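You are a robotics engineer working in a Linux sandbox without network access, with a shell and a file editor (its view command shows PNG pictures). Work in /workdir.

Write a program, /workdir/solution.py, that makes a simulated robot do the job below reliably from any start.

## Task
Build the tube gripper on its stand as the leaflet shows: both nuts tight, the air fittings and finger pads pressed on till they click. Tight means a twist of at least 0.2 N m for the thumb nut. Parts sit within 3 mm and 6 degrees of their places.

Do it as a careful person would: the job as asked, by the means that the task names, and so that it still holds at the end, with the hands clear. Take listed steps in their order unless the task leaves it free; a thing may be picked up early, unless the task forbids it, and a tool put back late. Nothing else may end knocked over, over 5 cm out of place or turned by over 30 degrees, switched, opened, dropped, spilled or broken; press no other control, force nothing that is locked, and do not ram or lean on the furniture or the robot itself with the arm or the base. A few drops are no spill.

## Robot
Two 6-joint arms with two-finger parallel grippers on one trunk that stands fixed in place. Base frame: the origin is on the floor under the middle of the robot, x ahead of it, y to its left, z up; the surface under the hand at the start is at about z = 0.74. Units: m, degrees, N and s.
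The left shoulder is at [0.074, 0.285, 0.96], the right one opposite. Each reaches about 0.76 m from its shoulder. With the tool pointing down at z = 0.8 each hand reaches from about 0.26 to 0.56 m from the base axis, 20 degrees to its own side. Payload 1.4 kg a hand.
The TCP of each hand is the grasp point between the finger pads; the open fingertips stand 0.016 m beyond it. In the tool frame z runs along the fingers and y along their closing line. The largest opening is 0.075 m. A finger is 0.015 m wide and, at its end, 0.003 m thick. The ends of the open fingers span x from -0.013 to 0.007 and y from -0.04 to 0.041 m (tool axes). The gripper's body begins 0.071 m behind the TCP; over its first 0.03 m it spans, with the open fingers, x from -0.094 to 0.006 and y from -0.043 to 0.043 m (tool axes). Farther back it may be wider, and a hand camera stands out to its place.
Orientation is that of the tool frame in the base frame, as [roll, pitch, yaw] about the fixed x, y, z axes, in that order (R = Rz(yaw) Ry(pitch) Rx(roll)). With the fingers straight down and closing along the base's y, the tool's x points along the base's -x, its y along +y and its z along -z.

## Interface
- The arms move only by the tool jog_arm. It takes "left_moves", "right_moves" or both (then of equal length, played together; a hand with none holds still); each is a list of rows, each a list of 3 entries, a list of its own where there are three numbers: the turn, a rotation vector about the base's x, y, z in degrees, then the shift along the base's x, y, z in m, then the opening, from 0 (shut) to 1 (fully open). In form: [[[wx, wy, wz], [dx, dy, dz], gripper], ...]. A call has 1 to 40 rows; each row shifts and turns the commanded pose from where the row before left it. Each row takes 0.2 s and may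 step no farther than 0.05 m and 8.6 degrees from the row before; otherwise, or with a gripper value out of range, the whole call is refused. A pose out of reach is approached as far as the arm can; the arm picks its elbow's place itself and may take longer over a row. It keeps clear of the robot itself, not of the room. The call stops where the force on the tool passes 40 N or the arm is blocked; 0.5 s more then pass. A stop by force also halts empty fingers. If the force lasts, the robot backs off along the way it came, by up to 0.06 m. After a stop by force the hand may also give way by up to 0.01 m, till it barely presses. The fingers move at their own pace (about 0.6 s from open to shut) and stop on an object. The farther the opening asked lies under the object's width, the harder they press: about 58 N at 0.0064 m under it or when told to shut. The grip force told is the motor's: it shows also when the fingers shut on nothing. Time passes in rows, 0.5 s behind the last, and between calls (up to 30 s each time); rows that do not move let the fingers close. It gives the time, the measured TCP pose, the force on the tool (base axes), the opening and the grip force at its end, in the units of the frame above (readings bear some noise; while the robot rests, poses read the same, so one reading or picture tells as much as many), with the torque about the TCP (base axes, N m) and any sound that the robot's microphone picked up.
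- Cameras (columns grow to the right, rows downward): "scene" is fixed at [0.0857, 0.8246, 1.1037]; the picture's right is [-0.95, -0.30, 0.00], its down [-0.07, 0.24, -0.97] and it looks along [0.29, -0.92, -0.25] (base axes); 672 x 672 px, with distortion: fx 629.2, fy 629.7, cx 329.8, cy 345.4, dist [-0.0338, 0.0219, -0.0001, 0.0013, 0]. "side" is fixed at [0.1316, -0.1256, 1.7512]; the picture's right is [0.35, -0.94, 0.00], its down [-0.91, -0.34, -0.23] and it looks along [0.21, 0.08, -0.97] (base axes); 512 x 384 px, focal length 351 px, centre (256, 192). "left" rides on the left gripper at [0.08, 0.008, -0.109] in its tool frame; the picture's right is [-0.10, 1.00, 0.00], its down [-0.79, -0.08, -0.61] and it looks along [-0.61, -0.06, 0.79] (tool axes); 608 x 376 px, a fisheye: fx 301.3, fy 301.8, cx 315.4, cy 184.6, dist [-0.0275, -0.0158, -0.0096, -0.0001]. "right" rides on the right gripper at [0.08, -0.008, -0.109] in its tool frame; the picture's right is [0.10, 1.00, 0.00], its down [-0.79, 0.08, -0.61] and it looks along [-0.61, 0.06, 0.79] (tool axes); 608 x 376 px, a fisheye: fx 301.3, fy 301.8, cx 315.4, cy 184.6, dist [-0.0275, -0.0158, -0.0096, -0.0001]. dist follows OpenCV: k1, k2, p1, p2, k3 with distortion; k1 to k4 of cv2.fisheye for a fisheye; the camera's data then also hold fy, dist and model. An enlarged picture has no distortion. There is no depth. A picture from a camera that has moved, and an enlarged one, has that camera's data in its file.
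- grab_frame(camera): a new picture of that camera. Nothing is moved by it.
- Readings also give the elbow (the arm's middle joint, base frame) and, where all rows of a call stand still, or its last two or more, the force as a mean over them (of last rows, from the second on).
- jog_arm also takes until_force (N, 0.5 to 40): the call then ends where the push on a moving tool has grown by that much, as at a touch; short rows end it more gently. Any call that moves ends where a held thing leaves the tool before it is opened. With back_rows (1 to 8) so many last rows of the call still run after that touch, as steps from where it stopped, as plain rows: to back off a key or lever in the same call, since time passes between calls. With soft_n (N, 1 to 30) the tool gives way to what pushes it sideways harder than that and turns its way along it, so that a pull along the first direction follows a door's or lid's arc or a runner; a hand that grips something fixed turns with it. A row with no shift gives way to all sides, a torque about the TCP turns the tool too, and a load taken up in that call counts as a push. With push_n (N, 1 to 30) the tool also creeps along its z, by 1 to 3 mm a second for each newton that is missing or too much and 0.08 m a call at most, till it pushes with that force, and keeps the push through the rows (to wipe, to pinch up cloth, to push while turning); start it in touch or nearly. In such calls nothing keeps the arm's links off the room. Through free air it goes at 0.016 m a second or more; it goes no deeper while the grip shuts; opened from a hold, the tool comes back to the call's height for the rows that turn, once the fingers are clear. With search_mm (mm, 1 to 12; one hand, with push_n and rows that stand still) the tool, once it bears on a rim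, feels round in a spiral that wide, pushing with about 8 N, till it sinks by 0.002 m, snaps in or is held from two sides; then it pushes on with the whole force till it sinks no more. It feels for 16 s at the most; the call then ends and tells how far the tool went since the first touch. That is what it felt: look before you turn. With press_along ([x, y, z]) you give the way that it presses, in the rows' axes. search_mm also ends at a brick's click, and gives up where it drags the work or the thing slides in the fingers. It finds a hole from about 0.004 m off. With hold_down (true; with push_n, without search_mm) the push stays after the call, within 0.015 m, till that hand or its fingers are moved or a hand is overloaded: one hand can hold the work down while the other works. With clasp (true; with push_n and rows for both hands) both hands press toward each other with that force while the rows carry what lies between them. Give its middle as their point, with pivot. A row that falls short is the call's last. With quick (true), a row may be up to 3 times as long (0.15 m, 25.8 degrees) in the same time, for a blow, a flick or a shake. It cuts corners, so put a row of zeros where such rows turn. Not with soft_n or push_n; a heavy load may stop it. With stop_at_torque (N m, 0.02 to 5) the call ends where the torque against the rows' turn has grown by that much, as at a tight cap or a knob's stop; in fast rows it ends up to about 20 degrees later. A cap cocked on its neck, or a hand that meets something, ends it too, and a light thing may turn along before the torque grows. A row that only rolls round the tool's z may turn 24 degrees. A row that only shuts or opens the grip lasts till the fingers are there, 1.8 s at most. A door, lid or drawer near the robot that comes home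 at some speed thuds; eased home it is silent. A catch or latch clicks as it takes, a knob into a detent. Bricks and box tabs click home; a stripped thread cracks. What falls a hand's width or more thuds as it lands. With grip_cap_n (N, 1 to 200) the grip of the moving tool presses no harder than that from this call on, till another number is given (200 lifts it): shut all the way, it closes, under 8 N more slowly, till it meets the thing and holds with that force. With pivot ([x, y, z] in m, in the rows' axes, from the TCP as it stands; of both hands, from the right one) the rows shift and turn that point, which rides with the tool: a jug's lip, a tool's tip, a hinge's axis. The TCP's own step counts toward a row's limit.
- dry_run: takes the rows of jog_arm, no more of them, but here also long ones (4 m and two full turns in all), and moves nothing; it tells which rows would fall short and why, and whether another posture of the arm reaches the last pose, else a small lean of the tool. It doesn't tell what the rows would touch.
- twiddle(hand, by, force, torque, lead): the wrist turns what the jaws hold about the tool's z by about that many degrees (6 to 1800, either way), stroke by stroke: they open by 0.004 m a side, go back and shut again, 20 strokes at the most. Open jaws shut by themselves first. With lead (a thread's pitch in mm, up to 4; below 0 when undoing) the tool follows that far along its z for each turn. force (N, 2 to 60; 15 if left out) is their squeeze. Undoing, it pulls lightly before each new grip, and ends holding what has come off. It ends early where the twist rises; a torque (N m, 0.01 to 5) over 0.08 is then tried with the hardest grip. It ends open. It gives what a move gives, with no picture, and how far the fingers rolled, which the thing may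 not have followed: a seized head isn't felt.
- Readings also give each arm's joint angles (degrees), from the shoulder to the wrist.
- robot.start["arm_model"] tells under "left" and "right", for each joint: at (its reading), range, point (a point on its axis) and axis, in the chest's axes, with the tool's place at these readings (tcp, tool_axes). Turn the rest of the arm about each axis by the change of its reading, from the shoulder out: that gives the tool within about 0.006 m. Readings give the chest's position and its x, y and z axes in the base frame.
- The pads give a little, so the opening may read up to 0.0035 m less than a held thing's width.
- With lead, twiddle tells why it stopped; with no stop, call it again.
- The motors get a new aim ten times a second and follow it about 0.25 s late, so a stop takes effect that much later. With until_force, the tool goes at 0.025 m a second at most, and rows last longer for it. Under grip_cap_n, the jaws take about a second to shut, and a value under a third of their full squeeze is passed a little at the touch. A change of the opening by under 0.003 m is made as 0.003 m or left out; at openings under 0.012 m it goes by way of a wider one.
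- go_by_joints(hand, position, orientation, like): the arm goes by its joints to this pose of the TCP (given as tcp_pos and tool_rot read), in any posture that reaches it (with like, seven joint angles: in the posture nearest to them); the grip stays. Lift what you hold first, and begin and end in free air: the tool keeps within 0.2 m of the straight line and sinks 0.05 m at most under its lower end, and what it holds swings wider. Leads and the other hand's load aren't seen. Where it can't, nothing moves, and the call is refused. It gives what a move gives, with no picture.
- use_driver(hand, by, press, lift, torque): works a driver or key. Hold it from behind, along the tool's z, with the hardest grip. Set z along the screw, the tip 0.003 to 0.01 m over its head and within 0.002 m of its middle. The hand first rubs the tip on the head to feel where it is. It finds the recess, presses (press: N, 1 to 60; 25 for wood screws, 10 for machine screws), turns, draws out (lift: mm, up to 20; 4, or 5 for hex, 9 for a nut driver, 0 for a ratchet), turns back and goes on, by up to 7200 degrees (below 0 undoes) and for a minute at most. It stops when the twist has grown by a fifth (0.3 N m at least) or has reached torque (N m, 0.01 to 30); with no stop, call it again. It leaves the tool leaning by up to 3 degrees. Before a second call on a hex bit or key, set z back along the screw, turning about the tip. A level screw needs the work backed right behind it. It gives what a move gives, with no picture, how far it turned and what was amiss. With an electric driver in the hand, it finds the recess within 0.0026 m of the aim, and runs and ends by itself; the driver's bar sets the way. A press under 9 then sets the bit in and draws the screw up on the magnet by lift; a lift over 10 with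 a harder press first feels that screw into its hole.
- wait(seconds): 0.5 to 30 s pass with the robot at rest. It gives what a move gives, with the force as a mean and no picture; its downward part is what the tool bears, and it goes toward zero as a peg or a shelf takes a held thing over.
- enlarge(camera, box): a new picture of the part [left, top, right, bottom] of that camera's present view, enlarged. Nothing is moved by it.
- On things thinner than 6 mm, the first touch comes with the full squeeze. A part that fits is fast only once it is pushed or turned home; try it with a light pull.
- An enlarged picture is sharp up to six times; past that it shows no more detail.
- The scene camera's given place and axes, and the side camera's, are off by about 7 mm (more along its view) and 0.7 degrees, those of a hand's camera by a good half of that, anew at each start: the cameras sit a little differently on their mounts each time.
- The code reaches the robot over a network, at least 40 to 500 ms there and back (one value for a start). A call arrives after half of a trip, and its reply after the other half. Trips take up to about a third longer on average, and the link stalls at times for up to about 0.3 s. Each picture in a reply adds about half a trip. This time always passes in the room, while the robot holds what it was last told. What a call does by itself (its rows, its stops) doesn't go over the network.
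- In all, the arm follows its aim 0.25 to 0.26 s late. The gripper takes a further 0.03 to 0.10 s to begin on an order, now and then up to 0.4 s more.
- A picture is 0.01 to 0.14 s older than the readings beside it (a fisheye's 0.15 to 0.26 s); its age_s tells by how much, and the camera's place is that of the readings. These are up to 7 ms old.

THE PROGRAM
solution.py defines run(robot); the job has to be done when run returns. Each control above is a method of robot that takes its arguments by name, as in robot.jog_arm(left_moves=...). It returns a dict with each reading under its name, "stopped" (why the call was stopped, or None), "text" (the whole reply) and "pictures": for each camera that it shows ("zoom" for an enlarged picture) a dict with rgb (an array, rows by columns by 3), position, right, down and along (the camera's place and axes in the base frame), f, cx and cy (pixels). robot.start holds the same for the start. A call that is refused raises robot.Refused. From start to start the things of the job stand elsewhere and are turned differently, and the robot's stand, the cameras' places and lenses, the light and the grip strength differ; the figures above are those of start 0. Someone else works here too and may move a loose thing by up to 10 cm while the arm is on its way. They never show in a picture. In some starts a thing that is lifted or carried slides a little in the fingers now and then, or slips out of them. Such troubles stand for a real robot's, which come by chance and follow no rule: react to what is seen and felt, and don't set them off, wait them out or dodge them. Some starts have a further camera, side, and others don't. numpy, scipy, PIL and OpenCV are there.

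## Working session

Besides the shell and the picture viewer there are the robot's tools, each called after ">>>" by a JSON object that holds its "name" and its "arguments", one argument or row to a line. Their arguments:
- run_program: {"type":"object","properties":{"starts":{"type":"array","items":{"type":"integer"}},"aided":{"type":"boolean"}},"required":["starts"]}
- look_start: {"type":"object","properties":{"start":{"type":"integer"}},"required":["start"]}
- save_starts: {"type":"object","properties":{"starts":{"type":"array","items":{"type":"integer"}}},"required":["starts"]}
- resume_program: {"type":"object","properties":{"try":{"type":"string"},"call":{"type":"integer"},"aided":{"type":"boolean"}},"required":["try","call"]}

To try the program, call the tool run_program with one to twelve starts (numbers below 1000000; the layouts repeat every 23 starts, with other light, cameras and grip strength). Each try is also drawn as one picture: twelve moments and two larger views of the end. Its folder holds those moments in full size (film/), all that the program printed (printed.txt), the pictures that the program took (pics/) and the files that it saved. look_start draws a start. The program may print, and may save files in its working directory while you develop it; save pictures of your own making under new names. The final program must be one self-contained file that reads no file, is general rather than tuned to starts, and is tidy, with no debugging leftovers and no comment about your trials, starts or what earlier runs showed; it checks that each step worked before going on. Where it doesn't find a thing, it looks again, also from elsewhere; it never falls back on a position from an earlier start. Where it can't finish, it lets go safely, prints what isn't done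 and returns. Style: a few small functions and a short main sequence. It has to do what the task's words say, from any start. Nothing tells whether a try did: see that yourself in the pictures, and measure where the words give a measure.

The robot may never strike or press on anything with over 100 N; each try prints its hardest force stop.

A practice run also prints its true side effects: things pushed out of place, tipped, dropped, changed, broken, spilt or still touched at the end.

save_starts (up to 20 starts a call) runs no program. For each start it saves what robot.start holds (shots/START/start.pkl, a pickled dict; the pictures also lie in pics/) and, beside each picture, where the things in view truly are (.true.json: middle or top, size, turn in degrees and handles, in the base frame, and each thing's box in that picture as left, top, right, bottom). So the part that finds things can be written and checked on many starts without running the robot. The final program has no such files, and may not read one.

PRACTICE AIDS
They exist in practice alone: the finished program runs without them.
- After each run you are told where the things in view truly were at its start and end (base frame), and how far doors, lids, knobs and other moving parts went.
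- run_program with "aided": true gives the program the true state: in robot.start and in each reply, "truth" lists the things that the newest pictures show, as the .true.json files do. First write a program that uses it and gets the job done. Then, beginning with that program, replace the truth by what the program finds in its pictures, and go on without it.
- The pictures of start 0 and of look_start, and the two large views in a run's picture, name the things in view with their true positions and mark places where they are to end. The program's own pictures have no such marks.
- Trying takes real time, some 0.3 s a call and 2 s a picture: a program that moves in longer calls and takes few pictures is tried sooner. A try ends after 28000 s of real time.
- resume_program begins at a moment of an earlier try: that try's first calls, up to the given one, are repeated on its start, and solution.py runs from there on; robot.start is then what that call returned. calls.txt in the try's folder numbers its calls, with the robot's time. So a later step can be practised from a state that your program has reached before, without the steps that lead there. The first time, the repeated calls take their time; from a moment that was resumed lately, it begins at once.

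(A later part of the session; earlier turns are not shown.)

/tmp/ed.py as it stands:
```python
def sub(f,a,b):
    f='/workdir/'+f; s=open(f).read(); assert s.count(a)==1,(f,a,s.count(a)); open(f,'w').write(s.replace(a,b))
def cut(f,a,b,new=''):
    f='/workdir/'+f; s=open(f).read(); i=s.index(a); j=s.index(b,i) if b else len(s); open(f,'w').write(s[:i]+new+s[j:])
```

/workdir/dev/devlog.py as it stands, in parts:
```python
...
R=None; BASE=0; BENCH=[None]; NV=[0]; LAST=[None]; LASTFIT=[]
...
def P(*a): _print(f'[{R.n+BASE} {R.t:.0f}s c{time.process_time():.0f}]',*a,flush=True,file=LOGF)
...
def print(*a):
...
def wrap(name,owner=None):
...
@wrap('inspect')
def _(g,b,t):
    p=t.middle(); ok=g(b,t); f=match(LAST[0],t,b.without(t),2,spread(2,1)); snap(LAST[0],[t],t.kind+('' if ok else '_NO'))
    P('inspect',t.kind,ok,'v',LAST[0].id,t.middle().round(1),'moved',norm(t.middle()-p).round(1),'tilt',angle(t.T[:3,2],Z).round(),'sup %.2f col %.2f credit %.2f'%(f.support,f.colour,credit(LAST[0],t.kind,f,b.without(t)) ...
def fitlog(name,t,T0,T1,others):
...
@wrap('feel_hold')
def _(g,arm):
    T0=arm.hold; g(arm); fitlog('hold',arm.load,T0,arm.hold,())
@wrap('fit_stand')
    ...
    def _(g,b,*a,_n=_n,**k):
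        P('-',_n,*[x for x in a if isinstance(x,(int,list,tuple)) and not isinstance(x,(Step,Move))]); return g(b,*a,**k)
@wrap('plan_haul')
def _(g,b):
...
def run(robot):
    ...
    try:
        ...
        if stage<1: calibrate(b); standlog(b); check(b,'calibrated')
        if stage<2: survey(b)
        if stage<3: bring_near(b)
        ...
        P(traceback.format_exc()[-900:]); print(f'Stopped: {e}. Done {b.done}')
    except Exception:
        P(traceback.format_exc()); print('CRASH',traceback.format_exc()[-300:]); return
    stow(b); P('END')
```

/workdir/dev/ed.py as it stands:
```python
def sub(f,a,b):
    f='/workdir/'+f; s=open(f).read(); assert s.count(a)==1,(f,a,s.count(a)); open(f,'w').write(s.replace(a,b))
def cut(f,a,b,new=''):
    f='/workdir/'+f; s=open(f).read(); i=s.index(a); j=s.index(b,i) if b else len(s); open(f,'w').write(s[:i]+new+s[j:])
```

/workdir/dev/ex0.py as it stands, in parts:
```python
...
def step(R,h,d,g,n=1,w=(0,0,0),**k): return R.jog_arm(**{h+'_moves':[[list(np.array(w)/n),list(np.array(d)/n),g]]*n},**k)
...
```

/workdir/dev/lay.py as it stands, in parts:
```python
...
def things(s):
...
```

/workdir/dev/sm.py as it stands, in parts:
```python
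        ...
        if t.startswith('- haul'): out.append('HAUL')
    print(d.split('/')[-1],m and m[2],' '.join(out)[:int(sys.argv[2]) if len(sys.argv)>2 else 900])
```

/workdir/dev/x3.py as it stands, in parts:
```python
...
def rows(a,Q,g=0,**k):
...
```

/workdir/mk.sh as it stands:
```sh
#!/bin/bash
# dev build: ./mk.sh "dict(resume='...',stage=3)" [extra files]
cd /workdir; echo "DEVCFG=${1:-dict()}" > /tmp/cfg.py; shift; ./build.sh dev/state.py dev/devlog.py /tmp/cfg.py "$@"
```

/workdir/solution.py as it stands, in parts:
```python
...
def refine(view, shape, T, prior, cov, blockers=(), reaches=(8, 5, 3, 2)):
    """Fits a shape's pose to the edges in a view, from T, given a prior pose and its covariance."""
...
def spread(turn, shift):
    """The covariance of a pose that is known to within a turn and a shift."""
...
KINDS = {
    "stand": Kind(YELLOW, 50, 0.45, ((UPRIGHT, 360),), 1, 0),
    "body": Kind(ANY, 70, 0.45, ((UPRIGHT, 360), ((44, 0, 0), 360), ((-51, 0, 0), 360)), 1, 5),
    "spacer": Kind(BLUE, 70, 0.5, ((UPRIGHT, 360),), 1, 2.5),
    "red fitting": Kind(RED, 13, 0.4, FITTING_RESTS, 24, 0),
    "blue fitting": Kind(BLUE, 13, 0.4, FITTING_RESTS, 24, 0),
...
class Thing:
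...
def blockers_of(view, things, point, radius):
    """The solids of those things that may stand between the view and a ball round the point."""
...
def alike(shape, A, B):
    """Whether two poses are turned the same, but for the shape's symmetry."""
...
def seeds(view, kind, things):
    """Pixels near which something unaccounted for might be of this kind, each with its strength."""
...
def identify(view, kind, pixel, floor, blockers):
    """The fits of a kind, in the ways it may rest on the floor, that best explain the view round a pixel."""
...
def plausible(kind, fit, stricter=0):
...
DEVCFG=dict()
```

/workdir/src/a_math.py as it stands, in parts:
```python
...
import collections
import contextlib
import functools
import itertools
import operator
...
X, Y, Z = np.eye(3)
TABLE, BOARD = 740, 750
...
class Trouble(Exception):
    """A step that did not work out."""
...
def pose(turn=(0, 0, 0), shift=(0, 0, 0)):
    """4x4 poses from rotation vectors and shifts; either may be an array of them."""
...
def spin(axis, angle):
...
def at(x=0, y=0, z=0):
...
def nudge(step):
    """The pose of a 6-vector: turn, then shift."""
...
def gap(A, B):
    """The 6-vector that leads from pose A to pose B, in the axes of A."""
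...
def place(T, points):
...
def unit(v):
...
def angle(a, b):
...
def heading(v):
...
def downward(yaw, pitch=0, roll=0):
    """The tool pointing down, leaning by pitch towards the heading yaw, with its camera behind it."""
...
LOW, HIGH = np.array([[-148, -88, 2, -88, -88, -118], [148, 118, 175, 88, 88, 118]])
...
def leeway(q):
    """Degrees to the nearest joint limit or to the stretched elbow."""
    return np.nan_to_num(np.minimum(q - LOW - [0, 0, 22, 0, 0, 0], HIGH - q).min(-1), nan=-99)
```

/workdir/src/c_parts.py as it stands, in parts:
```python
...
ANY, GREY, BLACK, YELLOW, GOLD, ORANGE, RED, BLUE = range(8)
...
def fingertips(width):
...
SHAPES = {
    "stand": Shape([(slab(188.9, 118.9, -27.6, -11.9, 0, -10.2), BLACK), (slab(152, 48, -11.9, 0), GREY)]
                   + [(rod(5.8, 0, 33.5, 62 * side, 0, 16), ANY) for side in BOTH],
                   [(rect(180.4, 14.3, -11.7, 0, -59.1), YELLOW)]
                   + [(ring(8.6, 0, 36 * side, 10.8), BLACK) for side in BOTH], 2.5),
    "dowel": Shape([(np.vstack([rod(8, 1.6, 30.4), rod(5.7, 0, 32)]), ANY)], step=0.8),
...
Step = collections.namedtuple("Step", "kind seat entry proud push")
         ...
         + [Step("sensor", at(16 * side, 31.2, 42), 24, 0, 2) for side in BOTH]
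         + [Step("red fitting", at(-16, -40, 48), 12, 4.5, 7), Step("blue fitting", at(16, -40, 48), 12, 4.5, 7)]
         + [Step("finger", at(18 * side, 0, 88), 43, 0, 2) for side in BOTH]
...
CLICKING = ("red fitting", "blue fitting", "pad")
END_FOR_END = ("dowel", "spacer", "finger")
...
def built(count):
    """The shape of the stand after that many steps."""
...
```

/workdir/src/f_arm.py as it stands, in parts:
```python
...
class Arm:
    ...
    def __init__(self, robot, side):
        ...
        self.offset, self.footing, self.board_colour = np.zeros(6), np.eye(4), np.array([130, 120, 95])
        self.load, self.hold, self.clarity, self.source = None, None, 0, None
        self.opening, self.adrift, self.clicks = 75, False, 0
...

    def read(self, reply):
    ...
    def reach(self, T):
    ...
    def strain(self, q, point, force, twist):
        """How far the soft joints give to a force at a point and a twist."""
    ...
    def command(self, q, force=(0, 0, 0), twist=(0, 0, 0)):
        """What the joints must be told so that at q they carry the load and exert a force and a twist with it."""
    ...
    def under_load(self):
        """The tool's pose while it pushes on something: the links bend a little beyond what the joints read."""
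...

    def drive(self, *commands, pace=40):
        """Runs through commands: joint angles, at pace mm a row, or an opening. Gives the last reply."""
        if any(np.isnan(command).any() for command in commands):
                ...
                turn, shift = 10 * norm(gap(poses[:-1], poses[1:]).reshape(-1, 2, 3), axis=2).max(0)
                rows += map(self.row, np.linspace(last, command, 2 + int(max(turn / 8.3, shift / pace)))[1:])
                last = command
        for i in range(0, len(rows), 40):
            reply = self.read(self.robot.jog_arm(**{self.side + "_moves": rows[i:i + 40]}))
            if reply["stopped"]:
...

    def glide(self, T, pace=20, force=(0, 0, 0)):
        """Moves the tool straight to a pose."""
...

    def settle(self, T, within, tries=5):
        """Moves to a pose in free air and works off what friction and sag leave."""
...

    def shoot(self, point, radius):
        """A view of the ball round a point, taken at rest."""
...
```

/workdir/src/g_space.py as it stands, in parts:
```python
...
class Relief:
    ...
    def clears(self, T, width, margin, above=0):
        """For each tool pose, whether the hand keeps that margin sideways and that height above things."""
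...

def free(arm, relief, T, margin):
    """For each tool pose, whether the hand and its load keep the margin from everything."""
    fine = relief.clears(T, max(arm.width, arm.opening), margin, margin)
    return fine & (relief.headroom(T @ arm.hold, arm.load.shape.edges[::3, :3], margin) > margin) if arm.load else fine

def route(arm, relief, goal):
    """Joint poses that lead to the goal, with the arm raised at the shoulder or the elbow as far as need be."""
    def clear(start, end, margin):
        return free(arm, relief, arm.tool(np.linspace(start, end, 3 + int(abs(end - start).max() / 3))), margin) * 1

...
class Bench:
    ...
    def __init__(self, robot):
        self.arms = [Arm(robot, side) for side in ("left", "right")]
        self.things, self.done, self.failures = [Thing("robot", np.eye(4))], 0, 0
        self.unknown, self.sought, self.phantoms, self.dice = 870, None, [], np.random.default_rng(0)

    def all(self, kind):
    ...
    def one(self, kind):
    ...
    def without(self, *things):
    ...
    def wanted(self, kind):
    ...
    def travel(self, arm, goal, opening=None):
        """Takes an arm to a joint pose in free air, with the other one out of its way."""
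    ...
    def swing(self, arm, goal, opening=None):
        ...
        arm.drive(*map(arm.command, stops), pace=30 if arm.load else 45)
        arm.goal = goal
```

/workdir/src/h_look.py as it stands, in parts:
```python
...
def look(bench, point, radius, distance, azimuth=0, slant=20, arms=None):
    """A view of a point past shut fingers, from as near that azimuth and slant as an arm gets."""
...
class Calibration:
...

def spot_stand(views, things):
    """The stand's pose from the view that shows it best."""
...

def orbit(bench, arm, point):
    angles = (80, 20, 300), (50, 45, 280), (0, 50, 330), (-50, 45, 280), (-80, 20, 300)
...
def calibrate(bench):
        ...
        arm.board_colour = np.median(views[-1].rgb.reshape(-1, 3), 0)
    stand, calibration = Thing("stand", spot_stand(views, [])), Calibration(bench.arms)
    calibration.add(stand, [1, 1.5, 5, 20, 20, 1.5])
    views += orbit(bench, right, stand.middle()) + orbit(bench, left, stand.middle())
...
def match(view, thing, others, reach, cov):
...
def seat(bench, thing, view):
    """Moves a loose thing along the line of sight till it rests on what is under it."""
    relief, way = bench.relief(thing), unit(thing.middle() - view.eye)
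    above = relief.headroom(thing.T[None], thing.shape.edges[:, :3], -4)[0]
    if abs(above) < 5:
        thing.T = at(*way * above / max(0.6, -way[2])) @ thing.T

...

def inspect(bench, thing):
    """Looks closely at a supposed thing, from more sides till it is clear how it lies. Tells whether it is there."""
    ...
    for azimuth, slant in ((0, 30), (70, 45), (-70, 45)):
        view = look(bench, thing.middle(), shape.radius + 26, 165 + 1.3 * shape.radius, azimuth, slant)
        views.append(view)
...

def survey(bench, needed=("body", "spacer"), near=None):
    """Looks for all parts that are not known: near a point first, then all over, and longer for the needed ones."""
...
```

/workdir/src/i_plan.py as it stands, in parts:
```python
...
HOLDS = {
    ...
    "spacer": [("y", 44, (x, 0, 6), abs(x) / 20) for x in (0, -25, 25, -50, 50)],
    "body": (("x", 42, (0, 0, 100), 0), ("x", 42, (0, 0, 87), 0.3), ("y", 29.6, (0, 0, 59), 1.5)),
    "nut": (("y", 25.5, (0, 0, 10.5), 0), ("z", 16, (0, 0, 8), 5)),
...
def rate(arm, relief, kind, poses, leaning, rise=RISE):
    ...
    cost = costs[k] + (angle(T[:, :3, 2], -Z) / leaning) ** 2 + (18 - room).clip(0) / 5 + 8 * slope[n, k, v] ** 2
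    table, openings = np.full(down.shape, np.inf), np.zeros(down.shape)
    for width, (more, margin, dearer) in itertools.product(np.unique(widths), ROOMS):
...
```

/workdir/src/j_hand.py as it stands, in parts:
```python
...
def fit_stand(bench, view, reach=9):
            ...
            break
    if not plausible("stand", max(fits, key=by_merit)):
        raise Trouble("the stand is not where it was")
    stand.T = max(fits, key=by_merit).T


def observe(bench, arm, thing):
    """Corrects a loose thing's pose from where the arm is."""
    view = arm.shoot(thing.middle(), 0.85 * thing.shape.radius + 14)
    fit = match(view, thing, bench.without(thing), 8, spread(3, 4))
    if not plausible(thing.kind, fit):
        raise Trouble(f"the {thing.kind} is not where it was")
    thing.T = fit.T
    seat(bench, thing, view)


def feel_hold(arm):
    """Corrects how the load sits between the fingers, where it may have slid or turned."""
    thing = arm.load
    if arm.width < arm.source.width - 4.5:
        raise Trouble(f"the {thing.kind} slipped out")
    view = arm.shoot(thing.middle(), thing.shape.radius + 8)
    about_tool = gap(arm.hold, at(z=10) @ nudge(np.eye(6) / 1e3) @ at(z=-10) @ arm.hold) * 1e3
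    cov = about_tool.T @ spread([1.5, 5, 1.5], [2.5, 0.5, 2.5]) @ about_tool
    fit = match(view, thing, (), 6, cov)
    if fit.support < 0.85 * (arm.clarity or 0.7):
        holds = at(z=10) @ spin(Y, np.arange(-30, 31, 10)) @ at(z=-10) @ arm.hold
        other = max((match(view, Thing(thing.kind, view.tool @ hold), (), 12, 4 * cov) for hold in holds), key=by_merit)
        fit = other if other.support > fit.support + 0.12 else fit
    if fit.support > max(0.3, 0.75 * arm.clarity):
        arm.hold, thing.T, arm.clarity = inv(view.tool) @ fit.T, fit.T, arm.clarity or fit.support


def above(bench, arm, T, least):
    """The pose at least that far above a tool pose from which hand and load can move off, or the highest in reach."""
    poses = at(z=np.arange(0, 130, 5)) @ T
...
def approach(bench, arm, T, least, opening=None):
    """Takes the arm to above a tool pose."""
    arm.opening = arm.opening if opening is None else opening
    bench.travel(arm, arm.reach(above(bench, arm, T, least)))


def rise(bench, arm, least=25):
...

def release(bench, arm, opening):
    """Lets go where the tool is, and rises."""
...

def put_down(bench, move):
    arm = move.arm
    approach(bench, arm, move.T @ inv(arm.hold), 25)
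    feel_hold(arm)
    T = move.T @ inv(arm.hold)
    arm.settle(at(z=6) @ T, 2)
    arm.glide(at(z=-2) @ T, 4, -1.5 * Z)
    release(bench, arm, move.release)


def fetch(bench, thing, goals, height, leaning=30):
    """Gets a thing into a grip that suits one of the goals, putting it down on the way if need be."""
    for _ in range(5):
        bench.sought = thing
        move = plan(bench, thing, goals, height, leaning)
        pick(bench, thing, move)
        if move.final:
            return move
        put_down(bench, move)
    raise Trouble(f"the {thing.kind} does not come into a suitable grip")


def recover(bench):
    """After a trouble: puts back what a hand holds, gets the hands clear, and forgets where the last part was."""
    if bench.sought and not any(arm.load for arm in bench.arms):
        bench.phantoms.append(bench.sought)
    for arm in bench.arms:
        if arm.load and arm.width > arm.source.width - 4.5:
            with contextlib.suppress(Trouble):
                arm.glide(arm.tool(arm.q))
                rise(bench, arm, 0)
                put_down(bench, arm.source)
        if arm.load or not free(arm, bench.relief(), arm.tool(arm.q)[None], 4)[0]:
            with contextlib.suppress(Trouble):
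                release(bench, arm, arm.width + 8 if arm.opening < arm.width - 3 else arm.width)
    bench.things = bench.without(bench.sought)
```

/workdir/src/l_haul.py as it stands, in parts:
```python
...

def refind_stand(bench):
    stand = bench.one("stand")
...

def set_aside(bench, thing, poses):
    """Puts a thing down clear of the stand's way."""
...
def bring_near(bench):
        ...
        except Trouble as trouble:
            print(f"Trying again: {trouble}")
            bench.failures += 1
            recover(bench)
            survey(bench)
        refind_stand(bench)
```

```bash
cd /workdir && cat > /tmp/e.py <<'E'
exec(open('/workdir/dev/ed.py').read())
sub('src/a_math.py','''    """Degrees to the nearest joint limit or to the stretched elbow."""
    return np.nan_to_num(np.minimum(q - LOW - [0, 0, 22, 0, 0, 0], HIGH - q).min(-1), nan=-99)''',
'''    """Degrees to the nearest joint limit; those to the stretched elbow are worth less."""
    return np.nan_to_num(np.minimum(np.minimum(q - LOW, HIGH - q).min(-1), 0.5 * (q[..., 2] - 23)), nan=-99)''')
# arm
sub('src/f_arm.py','''    def drive(self, *commands, pace=40):
        """Runs through commands: joint angles, at pace mm a row, or an opening. Gives the last reply."""''',
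'''    def drive(self, *commands, pace=40, quick=False):
        """Runs through commands: joint angles, at pace mm a row, or an opening. Gives the last reply."""''')
sub('src/f_arm.py','''                rows += map(self.row, np.linspace(last, command, 2 + int(max(turn / 8.3, shift / pace)))[1:])''',
'''                count = 1 + int(max(turn / (16 if quick else 8.3), shift / pace))
                rows += map(self.row, np.linspace(last, command, count + 1)[1:])''')
sub('src/f_arm.py','''self.robot.jog_arm(**{self.side + "_moves": rows[i:i + 40]}))''','''self.robot.jog_arm(**{self.side + "_moves": rows[i:i + 40]}, quick=quick))''')
cut('src/f_arm.py','    def settle(self','    def shoot(','''    def settle(self, T, within, tries=3):
        """Moves to a pose in free air and works off what friction and sag leave."""
        self.glide(T)
        for _ in range(tries):
            if norm((T - self.tool(self.q))[:3, 3] * [1, 1, 0.5]) < within:
                break
            self.bias = np.clip(self.bias + 0.6 * (self.goal - self.q), -3, 3)
            self.drive(self.command(self.goal))

''')
sub('src/f_arm.py','self.load, self.hold, self.clarity, self.source = None, None, 0, None','self.load, self.hold, self.clarity, self.source = None, None, 0, None')
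# space
sub('src/g_space.py','''        arm.opening = arm.opening if opening is None else opening
        stops, arm.bias = route(arm, self.relief(), goal), np.zeros(6)
        arm.drive(*map(arm.command, stops), pace=30 if arm.load else 45)
''','''        stops, arm.bias = route(arm, self.relief(), goal, max(arm.width, opening or 0)), np.zeros(6)
        arm.drive(*map(arm.command, stops), *[opening] * (opening not in (None, arm.opening)), pace=30 if arm.load else 45)
''')
sub('src/g_space.py','''def free(arm, relief, T, margin):
    """For each tool pose, whether the hand and its load keep the margin from everything."""
    fine = relief.clears(T, max(arm.width, arm.opening), margin, margin)''','''def free(arm, relief, T, margin, width=None):
    """For each tool pose, whether the hand and its load keep the margin from everything."""
    fine = relief.clears(T, width or arm.width, margin, margin)''')
sub('src/g_space.py','def route(arm, relief, goal):','def route(arm, relief, goal, width):')
sub('src/g_space.py','''        return free(arm, relief, arm.tool(np.linspace(start, end, 3 + int(abs(end - start).max() / 3))), margin) * 1''',
'''        poses = arm.tool(np.linspace(start, end, 3 + int(abs(end - start).max() / 3)))
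        return free(arm, relief, poses, margin, width if start is not arm.goal else None) * 1''')
# look
sub('src/h_look.py','''    if abs(above) < 5:
        thing.T = at(*way * above / max(0.6, -way[2])) @ thing.T''','''    if -6 < above < 9:
        thing.T = at(*way * (above - np.clip(above, 0.5, 3)) / max(0.6, -way[2])) @ thing.T''')
sub('src/h_look.py','''    """Moves a loose thing along the line of sight till it rests on what is under it."""''','''    """Moves a loose thing along the line of sight till it rests on what is under it, as nearly as that is known."""''')
sub('src/h_look.py','def inspect(bench, thing):','def inspect(bench, thing, arms=None):')
sub('src/h_look.py','165 + 1.3 * shape.radius, azimuth, slant)','165 + 1.3 * shape.radius, azimuth, slant, arms)')
cut('src/h_look.py','def survey(',None,'''def survey(bench, needed=tuple(HOLDS), near=None):
    """Looks for the parts that are not known, near a point first and then all over, till the needed kinds are there."""
    for attempt in range(0 if near is None else -1, 5):
        views = [look(bench, near, 135, 330)] if attempt < 0 else sweep(bench, attempt + bench.failures)
        for kind in list(KINDS)[1:]:
            if kind in needed or KINDS[kind].colour != ANY:
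                gather(bench, kind, views, 1 + 2 * max(attempt, 0))
            bench.unknown = TABLE if bench.all("body") else bench.unknown
        short = [kind for kind in needed if len(bench.all(kind)) < bench.wanted(kind)]
        if not short or attempt > 0 and all(bench.all(kind) for kind in short[:1]):
            return
    raise Trouble("not to be seen: " + ", ".join(short))


''')
sub('src/h_look.py','def survey(bench, needed=tuple(HOLDS), near=None):','def survey(bench, needed=tuple(KINDS)[1:], near=None):')
sub('src/h_look.py','if not short or attempt > 0 and all(bench.all(kind) for kind in short[:1]):','if not short or attempt > 0 and all(map(bench.all, {"body", "spacer"} & set(short) if needed[1:] else short)):')
cut('src/h_look.py','def spot_stand(','def orbit(','''def spot_stand(views, stand):
    """Finds the stand anew, in the view that shows it best."""
    fits = []
    for view in views:
        for _, pixel in sorted(seeds(view, "stand", []), key=by_first)[-2:]:
            for fit in identify(view, "stand", pixel, BOARD + 3, ())[:3]:
                fits.append(refine(view, stand.shape, fit.T, fit.T, spread(2, 3)))
    fits = [fit for fit in fits if plausible("stand", fit)]
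    if not fits:
        raise Trouble("the stand is not to be seen")
    T = max(fits, key=by_merit).T
    stand.T = at(*T[:2, 3], BOARD + 31) @ spin(Z, heading(T[:3, 0]))


''')
sub('src/h_look.py','''    stand, calibration = Thing("stand", spot_stand(views, [])), Calibration(bench.arms)
''','''    stand, calibration = Thing("stand", None), Calibration(bench.arms)
    spot_stand(views, stand)
''')
# plan
sub('src/i_plan.py','("x", 42, (0, 0, 87), 0.3)','("x", 42, (0, 0, 91), 0.3)')
sub('src/i_plan.py','''    table, openings =''','''    cost += (angle(T[:, :3, :3] @ [-0.55, 0, 0.83], -Z) - 35).clip(0) ** 2 / leaning ** 2
    table, openings =''')
# hand
cut('src/j_hand.py','def observe(','def above(','''def observe(bench, arm, thing):
    """Corrects a loose thing's pose from where the arm is. Tells whether it was seen."""
    view = arm.shoot(thing.middle(), 0.85 * thing.shape.radius + 14)
    fit = match(view, thing, bench.without(thing), 8, spread(3, 4))
    if plausible(thing.kind, fit):
        thing.T = fit.T
        seat(bench, thing, view)
    return plausible(thing.kind, fit)


def feel_hold(bench, arm):
    """Corrects how the load sits between the fingers: a little, or more if it is seen to have slid or turned."""
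    thing, others = arm.load, bench.without(arm.load)
    if arm.width < arm.source.width - 4.5:
        raise Trouble(f"the {thing.kind} slipped out")
    view = arm.shoot(thing.middle(), thing.shape.radius + 8)
    about_tool = gap(arm.hold, at(z=10) @ nudge(np.eye(6) / 1e3) @ at(z=-10) @ arm.hold) * 1e3
    cov = about_tool.T @ spread([0.7, 1.2, 0.7], [1.5, 0.5, 1.5]) @ about_tool
    fit = match(view, thing, others, 6, cov / (12 if arm.clarity else 1))
    for turns, lead in (([0], 0.05), (range(-30, 31, 10), 0.12)):
        if fit.support < 0.93 * (arm.clarity or 0.8) - lead + 0.05:
            poses = view.tool @ at(z=10) @ spin(Y, np.array(turns)) @ at(z=-10) @ arm.hold
            other = max((match(view, Thing(thing.kind, T), others, 12, 10 * cov) for T in poses), key=by_merit)
            fit = other if other.support > fit.support + lead and plausible(thing.kind, other) else fit
    if fit.support > max(0.3, 0.75 * arm.clarity) and fit.colour > 0.35:
        arm.hold, thing.T, arm.clarity = inv(view.tool) @ fit.T, fit.T, arm.clarity or fit.support


''')
cut('src/j_hand.py','def above(','def release(','''def above(bench, arm, T, least, width=None):
    """The pose at least that far above a tool pose from which hand and load can move off, or the highest in reach."""
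    poses = at(z=np.arange(0, 130, 5)) @ T
    poses = poses[:max(1, np.cumprod(leeway(arm.reach(poses)) > [-9] + [0] * 25).sum())]
    fine = free(arm, bench.relief(), poses, 12, width) & (poses[:, 2, 3] >= T[2, 3] + least)
    return poses[fine.argmax() if fine.any() else -1]


def approach(bench, arm, T, least, opening=None):
    """Takes the arm to above a tool pose."""
    bench.travel(arm, arm.reach(above(bench, arm, T, least, opening)), opening)


def rise(bench, arm, least=25):
    arm.glide(above(bench, arm, arm.tool(arm.goal), least))


def pick(bench, thing, move):
    """Takes a thing up, if it is seen to be where the move expects it. Tells whether it was."""
    arm, expected = move.arm, thing.T
    approach(bench, arm, thing.T @ move.grip, RISE, move.opening)
    if not observe(bench, arm, thing):
        if not inspect(bench, thing, [arm]):
            bench.things.remove(thing)
            bench.phantoms.append(thing)
            raise Trouble(f"the {thing.kind} is not where it was")
        if norm(thing.middle() - thing.middle(expected)) > 8 or not alike(thing.shape, thing.T, expected):
            return False
        thing.T = at(*thing.middle() - thing.middle(expected)) @ expected
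        approach(bench, arm, thing.T @ move.grip, RISE, move.opening)
    T = thing.T @ move.grip
    arm.settle(at(z=min(30, (arm.tool(arm.goal) - T)[2, 3] - 5)) @ T, 1.5)
    arm.settle(T, 1.2, 2)
    if (arm.tool(arm.q) - T)[2, 3] > 5.5:
        raise Trouble(f"the fingers do not get down beside the {thing.kind}")
    arm.drive(0)
    if arm.width > move.width + 2:
        arm.drive(0)
    if abs(arm.width + 1 - move.width) > 3:
        release(bench, arm, move.opening)
        raise Trouble(f"the fingers missed the {thing.kind}")
    arm.load, arm.hold, arm.clarity = thing, inv(arm.under_load()) @ thing.T, 0
    arm.hold[1, 3], arm.source = inv(move.grip)[1, 3], move._replace(T=thing.T, release=move.opening)
    rise(bench, arm, RISE)
    feel_hold(bench, arm)
    return True


''')
cut('src/j_hand.py','def put_down(',None,'''def put_down(bench, move):
    arm = move.arm
    approach(bench, arm, move.T @ inv(arm.hold), 25)
    feel_hold(bench, arm)
    T = move.T @ inv(arm.hold)
    arm.settle(at(z=8) @ T, 2)
    arm.glide(T, 4, -1.5 * Z)
    arm.drive(arm.command(arm.reach(at(z=(arm.tool(arm.q) - T)[2, 3]) @ T)))
    release(bench, arm, move.release)


def fetch(bench, thing, goals, height, leaning=30):
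    """Gets a thing into a grip that suits one of the goals, putting it down on the way if need be."""
    for _ in range(6):
        move = plan(bench, thing, goals, height, leaning)
        bench.sought = thing
        if pick(bench, thing, move):
            if move.final:
                return move
            put_down(bench, move)
    raise Trouble(f"the {thing.kind} does not come into a suitable grip")


def recover(bench, trouble=None):
    """After a trouble: puts back what a hand holds, forgets where a lost part was, and gets the hands clear."""
    if trouble:
        print(f"Trying again: {trouble}")
        bench.failures += 1
    for arm in bench.arms:
        if arm.load and arm.width > arm.source.width - 4.5:
            with contextlib.suppress(Trouble):
                arm.glide(arm.tool(arm.q))
                rise(bench, arm, 0)
                put_down(bench, arm.source)
        lost = arm.load
        if lost or not free(arm, bench.relief(), arm.tool(arm.q)[None], 11)[0]:
            with contextlib.suppress(Trouble):
                release(bench, arm, arm.width + 8 if arm.opening < arm.width - 3 else arm.opening)
        bench.things = bench.without(lost)


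''')
cut('src/j_hand.py','    if not plausible("stand", max(fits','def observe(','''    if not plausible("stand", max(fits, key=by_merit)):
        bench.astray = True
        raise Trouble("the stand is not where it was")
    stand.T = max(fits, key=by_merit).T


def refind_stand(bench):
    stand = bench.one("stand")
    view, T = look(bench, stand.middle(), 170, 330), stand.T
    guesses = [copy.copy(stand) for _ in range(5)]
    for guess, turn in zip(guesses, range(-24, 25, 12)):
        guess.T = T @ spin(Z, turn)
    fit = max((match(view, guess, (), 35, spread(3, 20)) for guess in guesses), key=by_merit)
    stand.T = fit.T if plausible("stand", fit, 0.1) else T
    if stand.T is T:
        spot_stand([view, *sweep(bench)], stand)
    bench.astray = False


''')
sub('src/a_math.py','import contextlib\n','import contextlib\nimport copy\n')
cut('src/l_haul.py','def refind_stand(','def set_aside(')
sub('src/l_haul.py','''            print(f"Trying again: {trouble}")
            bench.failures += 1
            recover(bench)
            survey(bench)
''','''            recover(bench, trouble)
''')
sub('src/g_space.py','''        self.things, self.done, self.failures = [Thing("robot", np.eye(4))], 0, 0''','''        self.things, self.done, self.failures, self.astray = [Thing("robot", np.eye(4))], 0, 0, False''')
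E
python /tmp/e.py && cat > src/k_fit.py <<'E'
# ---------------------------------------------------------------- fitting parts

# Offsets at which to feel for a hole: along the camera's line of sight, where pictures tell least, and across it.
TAPS = ((0, 0), (0, 0), (1, 0), (-1, 0), (0, 1), (0, -1), (0, 0), (2, 0), (-2, 0), (1, 1), (-1, -1), (1, -1), (-1, 1),
        (0, 2), (0, -2), (3, 0), (-3, 0))
SHAKES = ((0, 0), (3, 0), (0, 3), (-3, 0), (0, -3))


def watch(bench, arm, step, reach=9):
    """Corrects the stand's pose from what the arm sees round a seat."""
    middle = Thing(step.kind, bench.one("stand").T @ step.seat).middle()
    fit_stand(bench, arm.shoot(middle, 45 + SHAPES[step.kind].radius), reach)


def push_home(arm, most):
    """Pushes down where the tool is, harder and harder, till something clicks."""
    clicks, start = arm.clicks, arm.tool(arm.goal)
    with contextlib.suppress(Stopped):
        for force in range(10, most + 1, 4):
            if arm.clicks == clicks and norm((arm.under_load() - start)[:2, 3]) < 5:
                arm.drive(arm.command(arm.goal, -force * Z), pace=6)
    arm.drive(arm.command(arm.goal), pace=15)


def insert(bench, step, thing):
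    """Takes a part to its seat, feels for the hole, slides the part in and lets go."""
    stand, shape = bench.one("stand"), thing.shape
    ways = [np.eye(4)] + [at(*shape.middle) @ spin(Y, 180) @ at(*-shape.middle)] * (step.kind in END_FOR_END)
    move = fetch(bench, thing, stand.T @ step.seat @ np.array(ways), step.entry + 20)
    arm, seat = move.arm, inv(stand.T) @ move.T

    def tool(height, offset=(0, 0)):
        return stand.T @ at(*offset, height) @ seat @ inv(arm.hold)

    def height():
        return (thing.middle(inv(stand.T) @ arm.under_load() @ arm.hold) - thing.middle(seat))[2]

    approach(bench, arm, tool(step.entry), 15)
    watch(bench, arm, step)
    bench.touched = True
    sight = unit((inv(stand.T) @ tool(0) @ arm.mount - seat)[:3, 3])
    axes = spin(Z, heading(sight))[:2, :2] * [1.2 + 0.6 * norm(sight[:2]) ** 2, 1.2]
    for count, offset in enumerate(TAPS @ axes.T):
        if not any(TAPS[count]):
            arm.settle(tool(step.entry + 6), 1.5, 1)
            feel_hold(bench, arm)
            if not bench.relief().clears(tool(step.proud)[None], arm.width, 0, -3)[0]:
                raise Trouble(f"the {step.kind} has slid too far in the fingers")
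            watch(bench, arm, step, 3)
        arm.settle(tool(step.entry + 3, offset), 0.8)
        arm.glide(tool(step.entry - 9, offset), 4, -step.push * Z)
        if height() < step.entry - 3.5:
            break
    else:
        raise Trouble(f"the {step.kind} does not go in")
    for more, shake in zip((3, 4, 5, 6, 6), SHAKES):
        before = height()
        arm.glide(tool(step.proud - 2, offset + shake), 4, -(step.push + more) * Z)
        if height() < step.proud + (3.5 if height() > before - 1 else 1.5):
            break
    arm.glide(tool(max(height(), 0), offset), 12, -step.push * Z)
    if step.kind in CLICKING:
        push_home(arm, 26)
    elif height() > step.entry - 3.5:
        raise Trouble(f"the {step.kind} jams")
    arm.drive(arm.command(arm.reach(tool(height(), offset))), pace=12)
    bench.things.remove(thing)
    release(bench, arm, move.release)


@contextlib.contextmanager
def counting_on(bench, thing):
    """For a while, takes a thing to be there."""
    bench.things.append(thing)
    try:
        yield
    finally:
        bench.things = bench.without(thing)


def sighted(bench, step):
    """The step's part as it is seen on its hole or post, or None."""
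    stand, shape, fits = bench.one("stand"), SHAPES[step.kind], []
    for azimuth in (0, 70, -70):
        top = place(stand.T @ step.seat, Z[None] * (shape.corners[:, 2].max() - 6))[0]
        with counting_on(bench, Thing(step.kind, stand.T @ step.seat @ at(z=step.proud))):
            view = look(bench, top, 40 + shape.radius, 170 + shape.radius, azimuth, 45)
            fit_stand(bench, view)
        blockers = blockers_of(view, bench.things, top, shape.radius)
        fits += [refine(view, shape, T, T, spread(1, [0.6, 0.6, 3]), blockers, (5, 3, 2))
                 for T in stand.T @ step.seat @ at(z=np.arange(0, step.entry + 2, 2.5))]
        if plausible(step.kind, max(fits, key=by_merit)):
            return Thing(step.kind, max(fits, key=by_merit).T)
    return None


def press(bench, step, thing):
    """Presses on a push-fit part with the shut fingertips."""
    stand, relief, top = bench.one("stand"), bench.relief(), thing.shape.corners[:, 2].max()
    yaws, leans = np.mgrid[0:360:15, -40:41:10].reshape(2, -1)
    touches = inv(stand.T) @ thing.T @ at(z=top) @ downward(yaws, leans) @ at(3 * np.sign(leans), 0, -16)
    options = []
    for arm in bench.arms:
        q = arm.reach(stand.T @ touches)
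        room = np.minimum(leeway(q), leeway(arm.reach(at(z=30) @ stand.T @ touches)))
        for i in np.flatnonzero((room > 4) & relief.clears(at(z=-5) @ stand.T @ touches, 0, 6)):
            give = arm.strain(q[i], thing.middle(), -30 * Z, 0)
            if leeway(q[i] + give) > -6:
                options.append(((leans[i] / 15) ** 2 + abs(give).max() / 4 + max(0, 15 - room[i]) / 5
                                + 2 * bench.dice.random(), arm, touches[i]))
    if not options:
        raise Trouble(f"no finger gets at the {step.kind}")
    _, arm, touch = min(options, key=by_first)
    with counting_on(bench, thing):
        approach(bench, arm, stand.T @ touch, 25, 0)
        watch(bench, arm, step)
        for _ in range(4):
            arm.settle(at(z=5) @ stand.T @ touch, 0.8)
            arm.glide(stand.T @ touch, 3, -3 * Z)
            if norm((arm.under_load() - stand.T @ touch)[:2, 3]) < 1.3:
                break
        push_home(arm, 30)
        rise(bench, arm, 30)


def strokes(bench, step):
    """The arm and the run of grips, in the stand's frame, that turn a nut farthest at one go."""
    stand, relief, options = bench.one("stand"), bench.relief(), []
    for arm, lean in itertools.product(bench.arms, range(-60, 61, 10)):
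        grips = step.seat @ at(z=13.5) @ downward(-np.arange(0, 720, 3), lean) @ at(z=-8)
        fine = np.minimum(leeway(arm.reach(stand.T @ grips)), leeway(arm.reach(at(z=25) @ stand.T @ grips))) > 3
        fine[fine] = relief.clears(stand.T @ grips[fine], 35, 4, 1)
        runs = [list(run) for usable, run in itertools.groupby(range(len(grips)), fine.__getitem__) if usable]
        options += [(len(run) / (1 + (lean / 45) ** 2) * (1 + 0.2 * bench.failures * bench.dice.random()), arm, grips[run])
                    for run in runs if len(run) > 4]
    if not options:
        raise Trouble("no hand gets at the nut")
    return max(options, key=by_first)[1:]


def screw(bench, step):
    """Turns a nut down, stroke by stroke, till the fingers slip on it against a firm twist. Tells whether they did."""
    stand = bench.one("stand")
    arm, grips = strokes(bench, step)
    approach(bench, arm, stand.T @ grips[0], 30, 35)
    watch(bench, arm, step)
    arm.settle(at(z=20) @ stand.T @ grips[0], 1.5)
    arm.settle(stand.T @ grips[0], 1)
    path = arm.reach(stand.T @ grips[np.linspace(0, len(grips) - 1, 2 + len(grips) // 5 - 1).round().astype(int)])
    twists, firm, back = [0.1] * 3, 0, []
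    for _ in range(9 * 120 // (len(grips) - 1) + 5):
        with contextlib.suppress(Stopped):
            down = twists[-1] > np.median(twists) + 0.1
            reply = arm.drive(35, *back, 35, 18.5 if down else 21, *(arm.command(q, -2 * Z) for q in path), quick=not down)
            twists.append(reply[arm.side + "_wrist_torque"][2])
            firm += down and twists[-1] > min(np.median(twists), 0.12) + 0.26
        back = [arm.command(q) for q in path[::-1]]
        if firm >= 2:
            break
    arm.drive(back[0], 35)
    arm.goal = path[-1]
    rise(bench, arm, 30)
    return firm >= 2


def loose(bench, kind):
    """A loose part of a kind; it is looked for if none is known, or if one has gone astray."""
    lost, bench.sought = bench.sought not in (None, *bench.things) and bench.sought, None
    if lost or not bench.all(kind):
        survey(bench, [kind], lost and lost.middle() * [1, 1, 0] + BOARD * Z or None)
    return bench.all(kind)[bench.failures % len(bench.all(kind))]


def install(bench, step):
    """Does one step of the leaflet, and goes on trying till the part is seen to sit right and is fast."""
    seen, height, fast, clicks, bench.failures = None, 0, False, sum(arm.clicks for arm in bench.arms), 0
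    for _ in range(14):
        try:
            if bench.astray:
                refind_stand(bench)
            if bench.touched:
                seen, bench.touched = sighted(bench, step), False
                height = seen and (inv(bench.one("stand").T @ step.seat) @ seen.T)[2, 3]
            clicked = sum(arm.clicks for arm in bench.arms) > clicks
            if seen and height < 2.5 + 1.5 * clicked and (fast or clicked or not step.proud):
                bench.done, bench.sought = bench.done + 1, None
                bench.one("stand").shape = built(bench.done)
                return
            bench.touched = bool(seen)
            if not seen:
                insert(bench, step, loose(bench, step.kind))
            elif height > step.proud + 4.5 or not step.proud:
                with counting_on(bench, seen):
                    insert(bench, step, seen)
            elif step.kind == "nut":
                fast = screw(bench, step)
            else:
                press(bench, step, seen)
                fast = height < 2.5
        except Trouble as trouble:
            recover(bench, trouble)
    raise Trouble(f"the {step.kind} could not be fitted")


E
cat > /tmp/e.py <<'E'
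exec(open('/workdir/dev/ed.py').read())
sub('src/k_fit.py','''    lost, bench.sought = bench.sought not in (None, *bench.things) and bench.sought, None
    if lost or not bench.all(kind):
        survey(bench, [kind], lost and lost.middle() * [1, 1, 0] + BOARD * Z or None)
''','''    last, bench.sought = bench.sought, None
    if last and last not in bench.things:
        survey(bench, [kind], last.middle() * [1, 1, 0] + BOARD * Z)
    elif not bench.all(kind):
        survey(bench, [kind])
''')
sub('src/k_fit.py','2 + len(grips) // 5 - 1)','1 + (len(grips) + 3) // 5)')
sub('src/g_space.py','''self.things, self.done, self.failures, self.astray = [Thing("robot", np.eye(4))], 0, 0, False''','''self.things, self.done, self.failures = [Thing("robot", np.eye(4))], 0, 0
        self.astray, self.touched = False, False''')
sub('src/c_parts.py','at(-16, -40, 48), 12, 4.5, 7), Step("blue fitting", at(16, -40, 48), 12, 4.5, 7)','at(-16, -40, 48), 12, 5.5, 7), Step("blue fitting", at(16, -40, 48), 12, 5.5, 7)')
sub('dev/devlog.py',"def _(g,b,t):\n    p=t.middle(); ok=g(b,t)","def _(g,b,t,*a):\n    p=t.middle(); ok=g(b,t,*a)")
sub('dev/devlog.py',"def _(g,arm):\n    T0=arm.hold; g(arm); fitlog('hold',arm.load,T0,arm.hold,())","def _(g,b,arm):\n    T0=arm.hold; g(b,arm); fitlog('hold',arm.load,T0,arm.hold,b.without(arm.load))")
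sub('dev/devlog.py',"@wrap('plan_haul')","""class DevStop(BaseException): pass
@wrap('recover')
def _(g,b,*a):
    g(b,*a)
    if a and b.failures>=DEVCFG.get('fails',4): raise DevStop('too many failures')
@wrap('look')
def _(g,*a,**k):
    if R.t>DEVCFG.get('tmax',2600) or NV[0]>DEVCFG.get('vmax',300): raise DevStop('too long')
    return g(*a,**k)
@wrap('push_home')
def _(g,a,m):
    T=a.under_load(); g(a,m); P('    push_home moved',(a.under_load()-T)[:3,3].round(1))
@wrap('plan_haul')""")
sub('dev/devlog.py',"    except Exception:\n","    except DevStop as e:\n        print(f'DevStop {e}. Done {b.done}'); return\n    except Exception:\n")
sub('dev/devlog.py',"if not isinstance(x,(Step,Move))]" if False else "[x for x in a if isinstance(x,(int,list,tuple)) and not isinstance(x,(Step,Move))]","[x for x in a if isinstance(x,(int,list,tuple)) and not isinstance(x,(Step,Move))]")
sub('dev/sm.py',"print(d.split('/')[-1],m and m[2]","print(d.split('/')[-1],re.findall(r' (\\d+)s c',' '.join(L[-9:]))[-1:]")
E
python /tmp/e.py; ./mk.sh; python -m pyflakes solution.py 2>/dev/null | head; grep -n "spot_stand\|feel_hold\|free(" src/*.py | cut -c1-120
```

```text
src/g_space.py:52:def free(arm, relief, T, margin, width=None):
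src/g_space.py:62:        return free(arm, relief, poses, margin, width if start is not arm.goal else None) * 1
src/h_look.py:95:def spot_stand(views, stand):
src/h_look.py:131:    spot_stand(views, stand)
src/j_hand.py:25:        spot_stand([view, *sweep(bench)], stand)
src/j_hand.py:39:def feel_hold(bench, arm):
src/j_hand.py:61:    fine = free(arm, bench.relief(), poses, 12, width) & (poses[:, 2, 3] >= T[2, 3] + least)
src/j_hand.py:101:    feel_hold(bench, arm)
src/j_hand.py:116:    feel_hold(bench, arm)
src/j_hand.py:148:        if lost or not free(arm, bench.relief(), arm.tool(arm.q)[None], 11)[0]:
src/k_fit.py:46:            feel_hold(bench, arm)
```

```bash
cd /workdir && cat > /tmp/e.py <<'E'
exec(open('/workdir/dev/ed.py').read())
cut('src/h_look.py','def survey(',None,'''def survey(bench, needed, near=None, thorough=False):
    """Looks for the parts that are not known, near a point first and then all over, till a needed one is found."""
    for attempt in range(0 if near is None else -1, 5):
        views = [look(bench, near, 135, 330)] if attempt < 0 else sweep(bench, attempt + bench.failures)
        for kind in list(KINDS)[1:]:
            gather(bench, kind, views, 1 + 2 * max(attempt, 0))
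            bench.unknown = TABLE if bench.all("body") else bench.unknown
        complete = all(len(bench.all(kind)) >= bench.wanted(kind) for kind in HOLDS)
        if bench.all(needed) and (complete or attempt > 0 or not thorough):
            return
    raise Trouble(f"no {needed} is to be seen")


''')
sub('src/k_fit.py','survey(bench, [kind], last','survey(bench, kind, last')
sub('src/k_fit.py','survey(bench, [kind])','survey(bench, kind)')
sub('src/m_main.py','survey(bench)','survey(bench, "body", thorough=True)')
sub('dev/devlog.py','if stage<2: survey(b)','if stage<2: survey(b,"body",thorough=True)')
sub('src/k_fit.py','clicked = sum(arm.clicks for arm in bench.arms) > clicks','clicked = step.kind in CLICKING and sum(arm.clicks for arm in bench.arms) > clicks')
cut('src/k_fit.py','    twists, firm, back =','def loose(','''    twists, stiff, tight, back = [0.1] * 3, 0, False, []
    for _ in range(9 * 120 // (len(grips) - 1) + 5):
        with contextlib.suppress(Stopped):
            turn = [arm.command(q, -2 * Z) for q in path]
            twists.append(arm.drive(35, *back, 35, 20 - min(stiff, 4), *turn, quick=not stiff)[arm.side + "_wrist_torque"][2])
            twist = twists[-1] - min(np.median(twists), 0.12)
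            stiff = stiff + 1 if twist > 0.1 else 0
            tight = stiff > 2 and twist > max(0.22, 0.42 - 0.03 * stiff)
        back = [arm.command(q) for q in path[::-1]]
        if tight:
            break
    arm.drive(back[0], 35)
    arm.goal = path[-1]
    rise(bench, arm, 30)
    return tight


''')
cut('src/g_space.py','        stops, arm.bias = route(',"        arm.goal = goal",'''        relief, opening = self.relief(), arm.opening if opening is None else opening
        stops, arm.bias = route(arm, relief, goal, max(arm.width * (opening > 0), opening)), np.zeros(6)
        if free(arm, relief, arm.tool(arm.q)[None], 11, max(arm.width, opening))[0]:
            arm.opening = opening
        arm.drive(*map(arm.command, stops), *[opening] * (opening != arm.opening), pace=30 if arm.load else 45)
''')
sub('src/g_space.py','relief.clears(T, width or arm.width, margin, margin)','relief.clears(T, arm.width if width is None else width, margin, margin)')
E
python /tmp/e.py; ./mk.sh; sed -n '/def swing/,$p' src/g_space.py; python - <<'E'
import numpy as np
print([1]*(np.float64(3)!=3))
E
```

```text
    def swing(self, arm, goal, opening=None):
        if np.isnan(goal).any():
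            raise Trouble(f"a pose is beyond the {arm.side} arm's reach")
        if arm.adrift:
            arm.anchor()
        relief, opening = self.relief(), arm.opening if opening is None else opening
        stops, arm.bias = route(arm, relief, goal, max(arm.width * (opening > 0), opening)), np.zeros(6)
        if free(arm, relief, arm.tool(arm.q)[None], 11, max(arm.width, opening))[0]:
            arm.opening = opening
        arm.drive(*map(arm.command, stops), *[opening] * (opening != arm.opening), pace=30 if arm.load else 45)
        arm.goal = goal

Traceback (most recent call last):
  File "<stdin>", line 2, in <module>
TypeError: can't multiply sequence by non-int of type 'numpy.bool'
```

```bash
cd /workdir && python - <<'E'
exec(open('/workdir/dev/ed.py').read())
sub('src/g_space.py','''        arm.drive(*map(arm.command, stops), *[opening] * (opening != arm.opening), pace=30 if arm.load else 45)
''','''        arm.drive(*map(arm.command, stops), *{opening} - {arm.opening}, pace=30 if arm.load else 45)
''')
E
cat dev/lay.py | head -20; ls -d runs/02[6-9]_* runs/03[0-2]* | tr '\n' ' '; python - <<'E'
import sys; sys.path.insert(0,'/workdir/dev'); from lay import things
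for t in things(14): print(t)
E
```

```text
import json,glob,numpy as np,cv2,sys
def things(s):
    out=[]
    for f in glob.glob(f'/workdir/shots/{s}/pics/*.true.json'):
        for t in json.load(open(f))['things']:
            if 'size' in t and 'centre' in t and not any(t['name']==u['name'] and t['centre']==u['centre'] for u in out): out.append(t)
    return out
COL={'stand':(90,90,90),'spacer':(200,80,0),'body':(160,160,160),'dowel':(255,0,255),'sensor':(0,200,200),'finger pad':(0,120,255),'gripper finger':(0,0,0),'nut':(0,150,150),'red':(0,0,255),'blue':(255,0,0),'board':(120,170,200)}
if __name__=='__main__':
  S=470; tiles=[]
  for s in range(20):
    im=np.full((300,470,3),255,np.uint8); P=lambda x,y:(int(275-y*S),int(385-x*S))
    for y in(.3,-.3): cv2.circle(im,P(.06,y),int(.5*S),(200,255,200),1)
    for t in sorted(things(s),key=lambda t:-t['size'][0]):
        c=[v for k,v in COL.items() if k in t['name']]; c=c[0] if c else (0,255,0)
        a=np.radians(t['yaw']); R=np.array([[np.cos(a),-np.sin(a)],[np.sin(a),np.cos(a)]])
        pts=np.array([P(*(R@(np.array(t['size'][:2])*k/2)+t['centre'][:2])) for k in([-1,-1],[1,-1],[1,1],[-1,1])])
        cv2.polylines(im,[pts],True,c,1 if t['size'][0]>.05 else 2)
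        if t['name'] in('gripper stand','gripper body'): cv2.line(im,tuple(pts[0]),tuple(pts[1]),(0,200,255),3)
        if t['tilt']>3: cv2.putText(im,str(t['tilt']),(pts[:,0].max()+2,pts[:,1].max()),0,.3,c)
runs/026_start0 runs/027_start0 runs/028_start1 runs/028_start14 runs/028_start17 runs/028_start18 runs/028_start3 runs/028_start4 runs/028_start6 runs/028_start9 runs/029_start4 runs/030_start4 runs/031_start4 runs/032_start4 {'name': 'gripper stand', 'centre': [0.462, 0.067, 0.782], 'size': [0.19, 0.12, 0.065], 'yaw': -89.0, 'tilt': 0, 'foot_top_z': [0.75, 0.815], 'box': [210, 157, 296, 251]}
{'name': 'spacer plate', 'centre': [0.36, 0.35, 0.759], 'size': [0.152, 0.044, 0.012], 'yaw': 47.0, 'tilt': 10, 'foot_top_z': [0.741, 0.777], 'box': [255, 75, 314, 101]}
{'name': 'gripper body', 'centre': [0.652, 0.199, 0.798], 'size': [0.152, 0.094, 0.12], 'yaw': -96.0, 'tilt': 51, 'foot_top_z': [0.724, 0.872], 'box': [314, 162, 382, 220]}
{'name': 'dowel pin', 'centre': [0.378, 0.177, 0.766], 'size': [0.008, 0.008, 0.032], 'yaw': -16.0, 'tilt': 0, 'foot_top_z': [0.75, 0.782]}
{'name': 'jaw sensor', 'centre': [0.474, -0.068, 0.772], 'size': [0.01, 0.008, 0.044], 'yaw': -89.0, 'tilt': 0, 'foot_top_z': [0.75, 0.794]}
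{'name': 'gripper finger', 'centre': [0.361, 0.115, 0.767], 'size': [0.016, 0.02, 0.034], 'yaw': 111.0, 'tilt': 0, 'foot_top_z': [0.75, 0.784], 'box': [224, 157, 234, 169]}
{'name': 'dowel pin', 'centre': [0.419, -0.099, 0.766], 'size': [0.008, 0.008, 0.032], 'yaw': 162.0, 'tilt': 0, 'foot_top_z': [0.75, 0.782]}
{'name': 'jaw sensor', 'centre': [0.475, -0.113, 0.772], 'size': [0.01, 0.008, 0.044], 'yaw': -89.0, 'tilt': 0, 'foot_top_z': [0.75, 0.794]}
{'name': 'gripper finger', 'centre': [0.574, -0.064, 0.767], 'size': [0.016, 0.02, 0.034], 'yaw': 94.0, 'tilt': 0, 'foot_top_z': [0.75, 0.784], 'box': [256, 272, 267, 282]}
{'name': 'thumb nut', 'centre': [0.36, 0.036, 0.758], 'size': [0.026, 0.026, 0.016], 'yaw': 84.0, 'tilt': 0, 'foot_top_z': [0.75, 0.766], 'box': [205, 185, 216, 196]}
{'name': 'red air fitting', 'centre': [0.61, -0.092, 0.751], 'size': [0.015, 0.015, 0.038], 'yaw': -74.0, 'tilt': 101, 'foot_top_z': [0.738, 0.763], 'box': [264, 288, 274, 305]}
{'name': 'finger pad', 'centre': [0.291, 0.047, 0.758], 'size': [0.016, 0.02, 0.02], 'yaw': -145.0, 'tilt': 90, 'foot_top_z': [0.75, 0.766], 'box': [185, 166, 194, 176]}
{'name': 'thumb nut', 'centre': [0.266, -0.152, 0.753], 'size': [0.026, 0.026, 0.016], 'yaw': 89.0, 'tilt': 90, 'foot_top_z': [0.735, 0.77], 'box': [125, 228, 136, 240]}
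{'name': 'blue air fitting', 'centre': [0.586, -0.197, 0.757], 'size': [0.015, 0.015, 0.038], 'yaw': -92.0, 'tilt': 91, 'foot_top_z': [0.748, 0.767], 'box': [224, 323, 241, 335]}
{'name': 'finger pad', 'centre': [0.588, 0.068, 0.758], 'size': [0.016, 0.02, 0.02], 'yaw': -123.0, 'tilt': 90, 'foot_top_z': [0.75, 0.766], 'box': [293, 227, 303, 238]}
```

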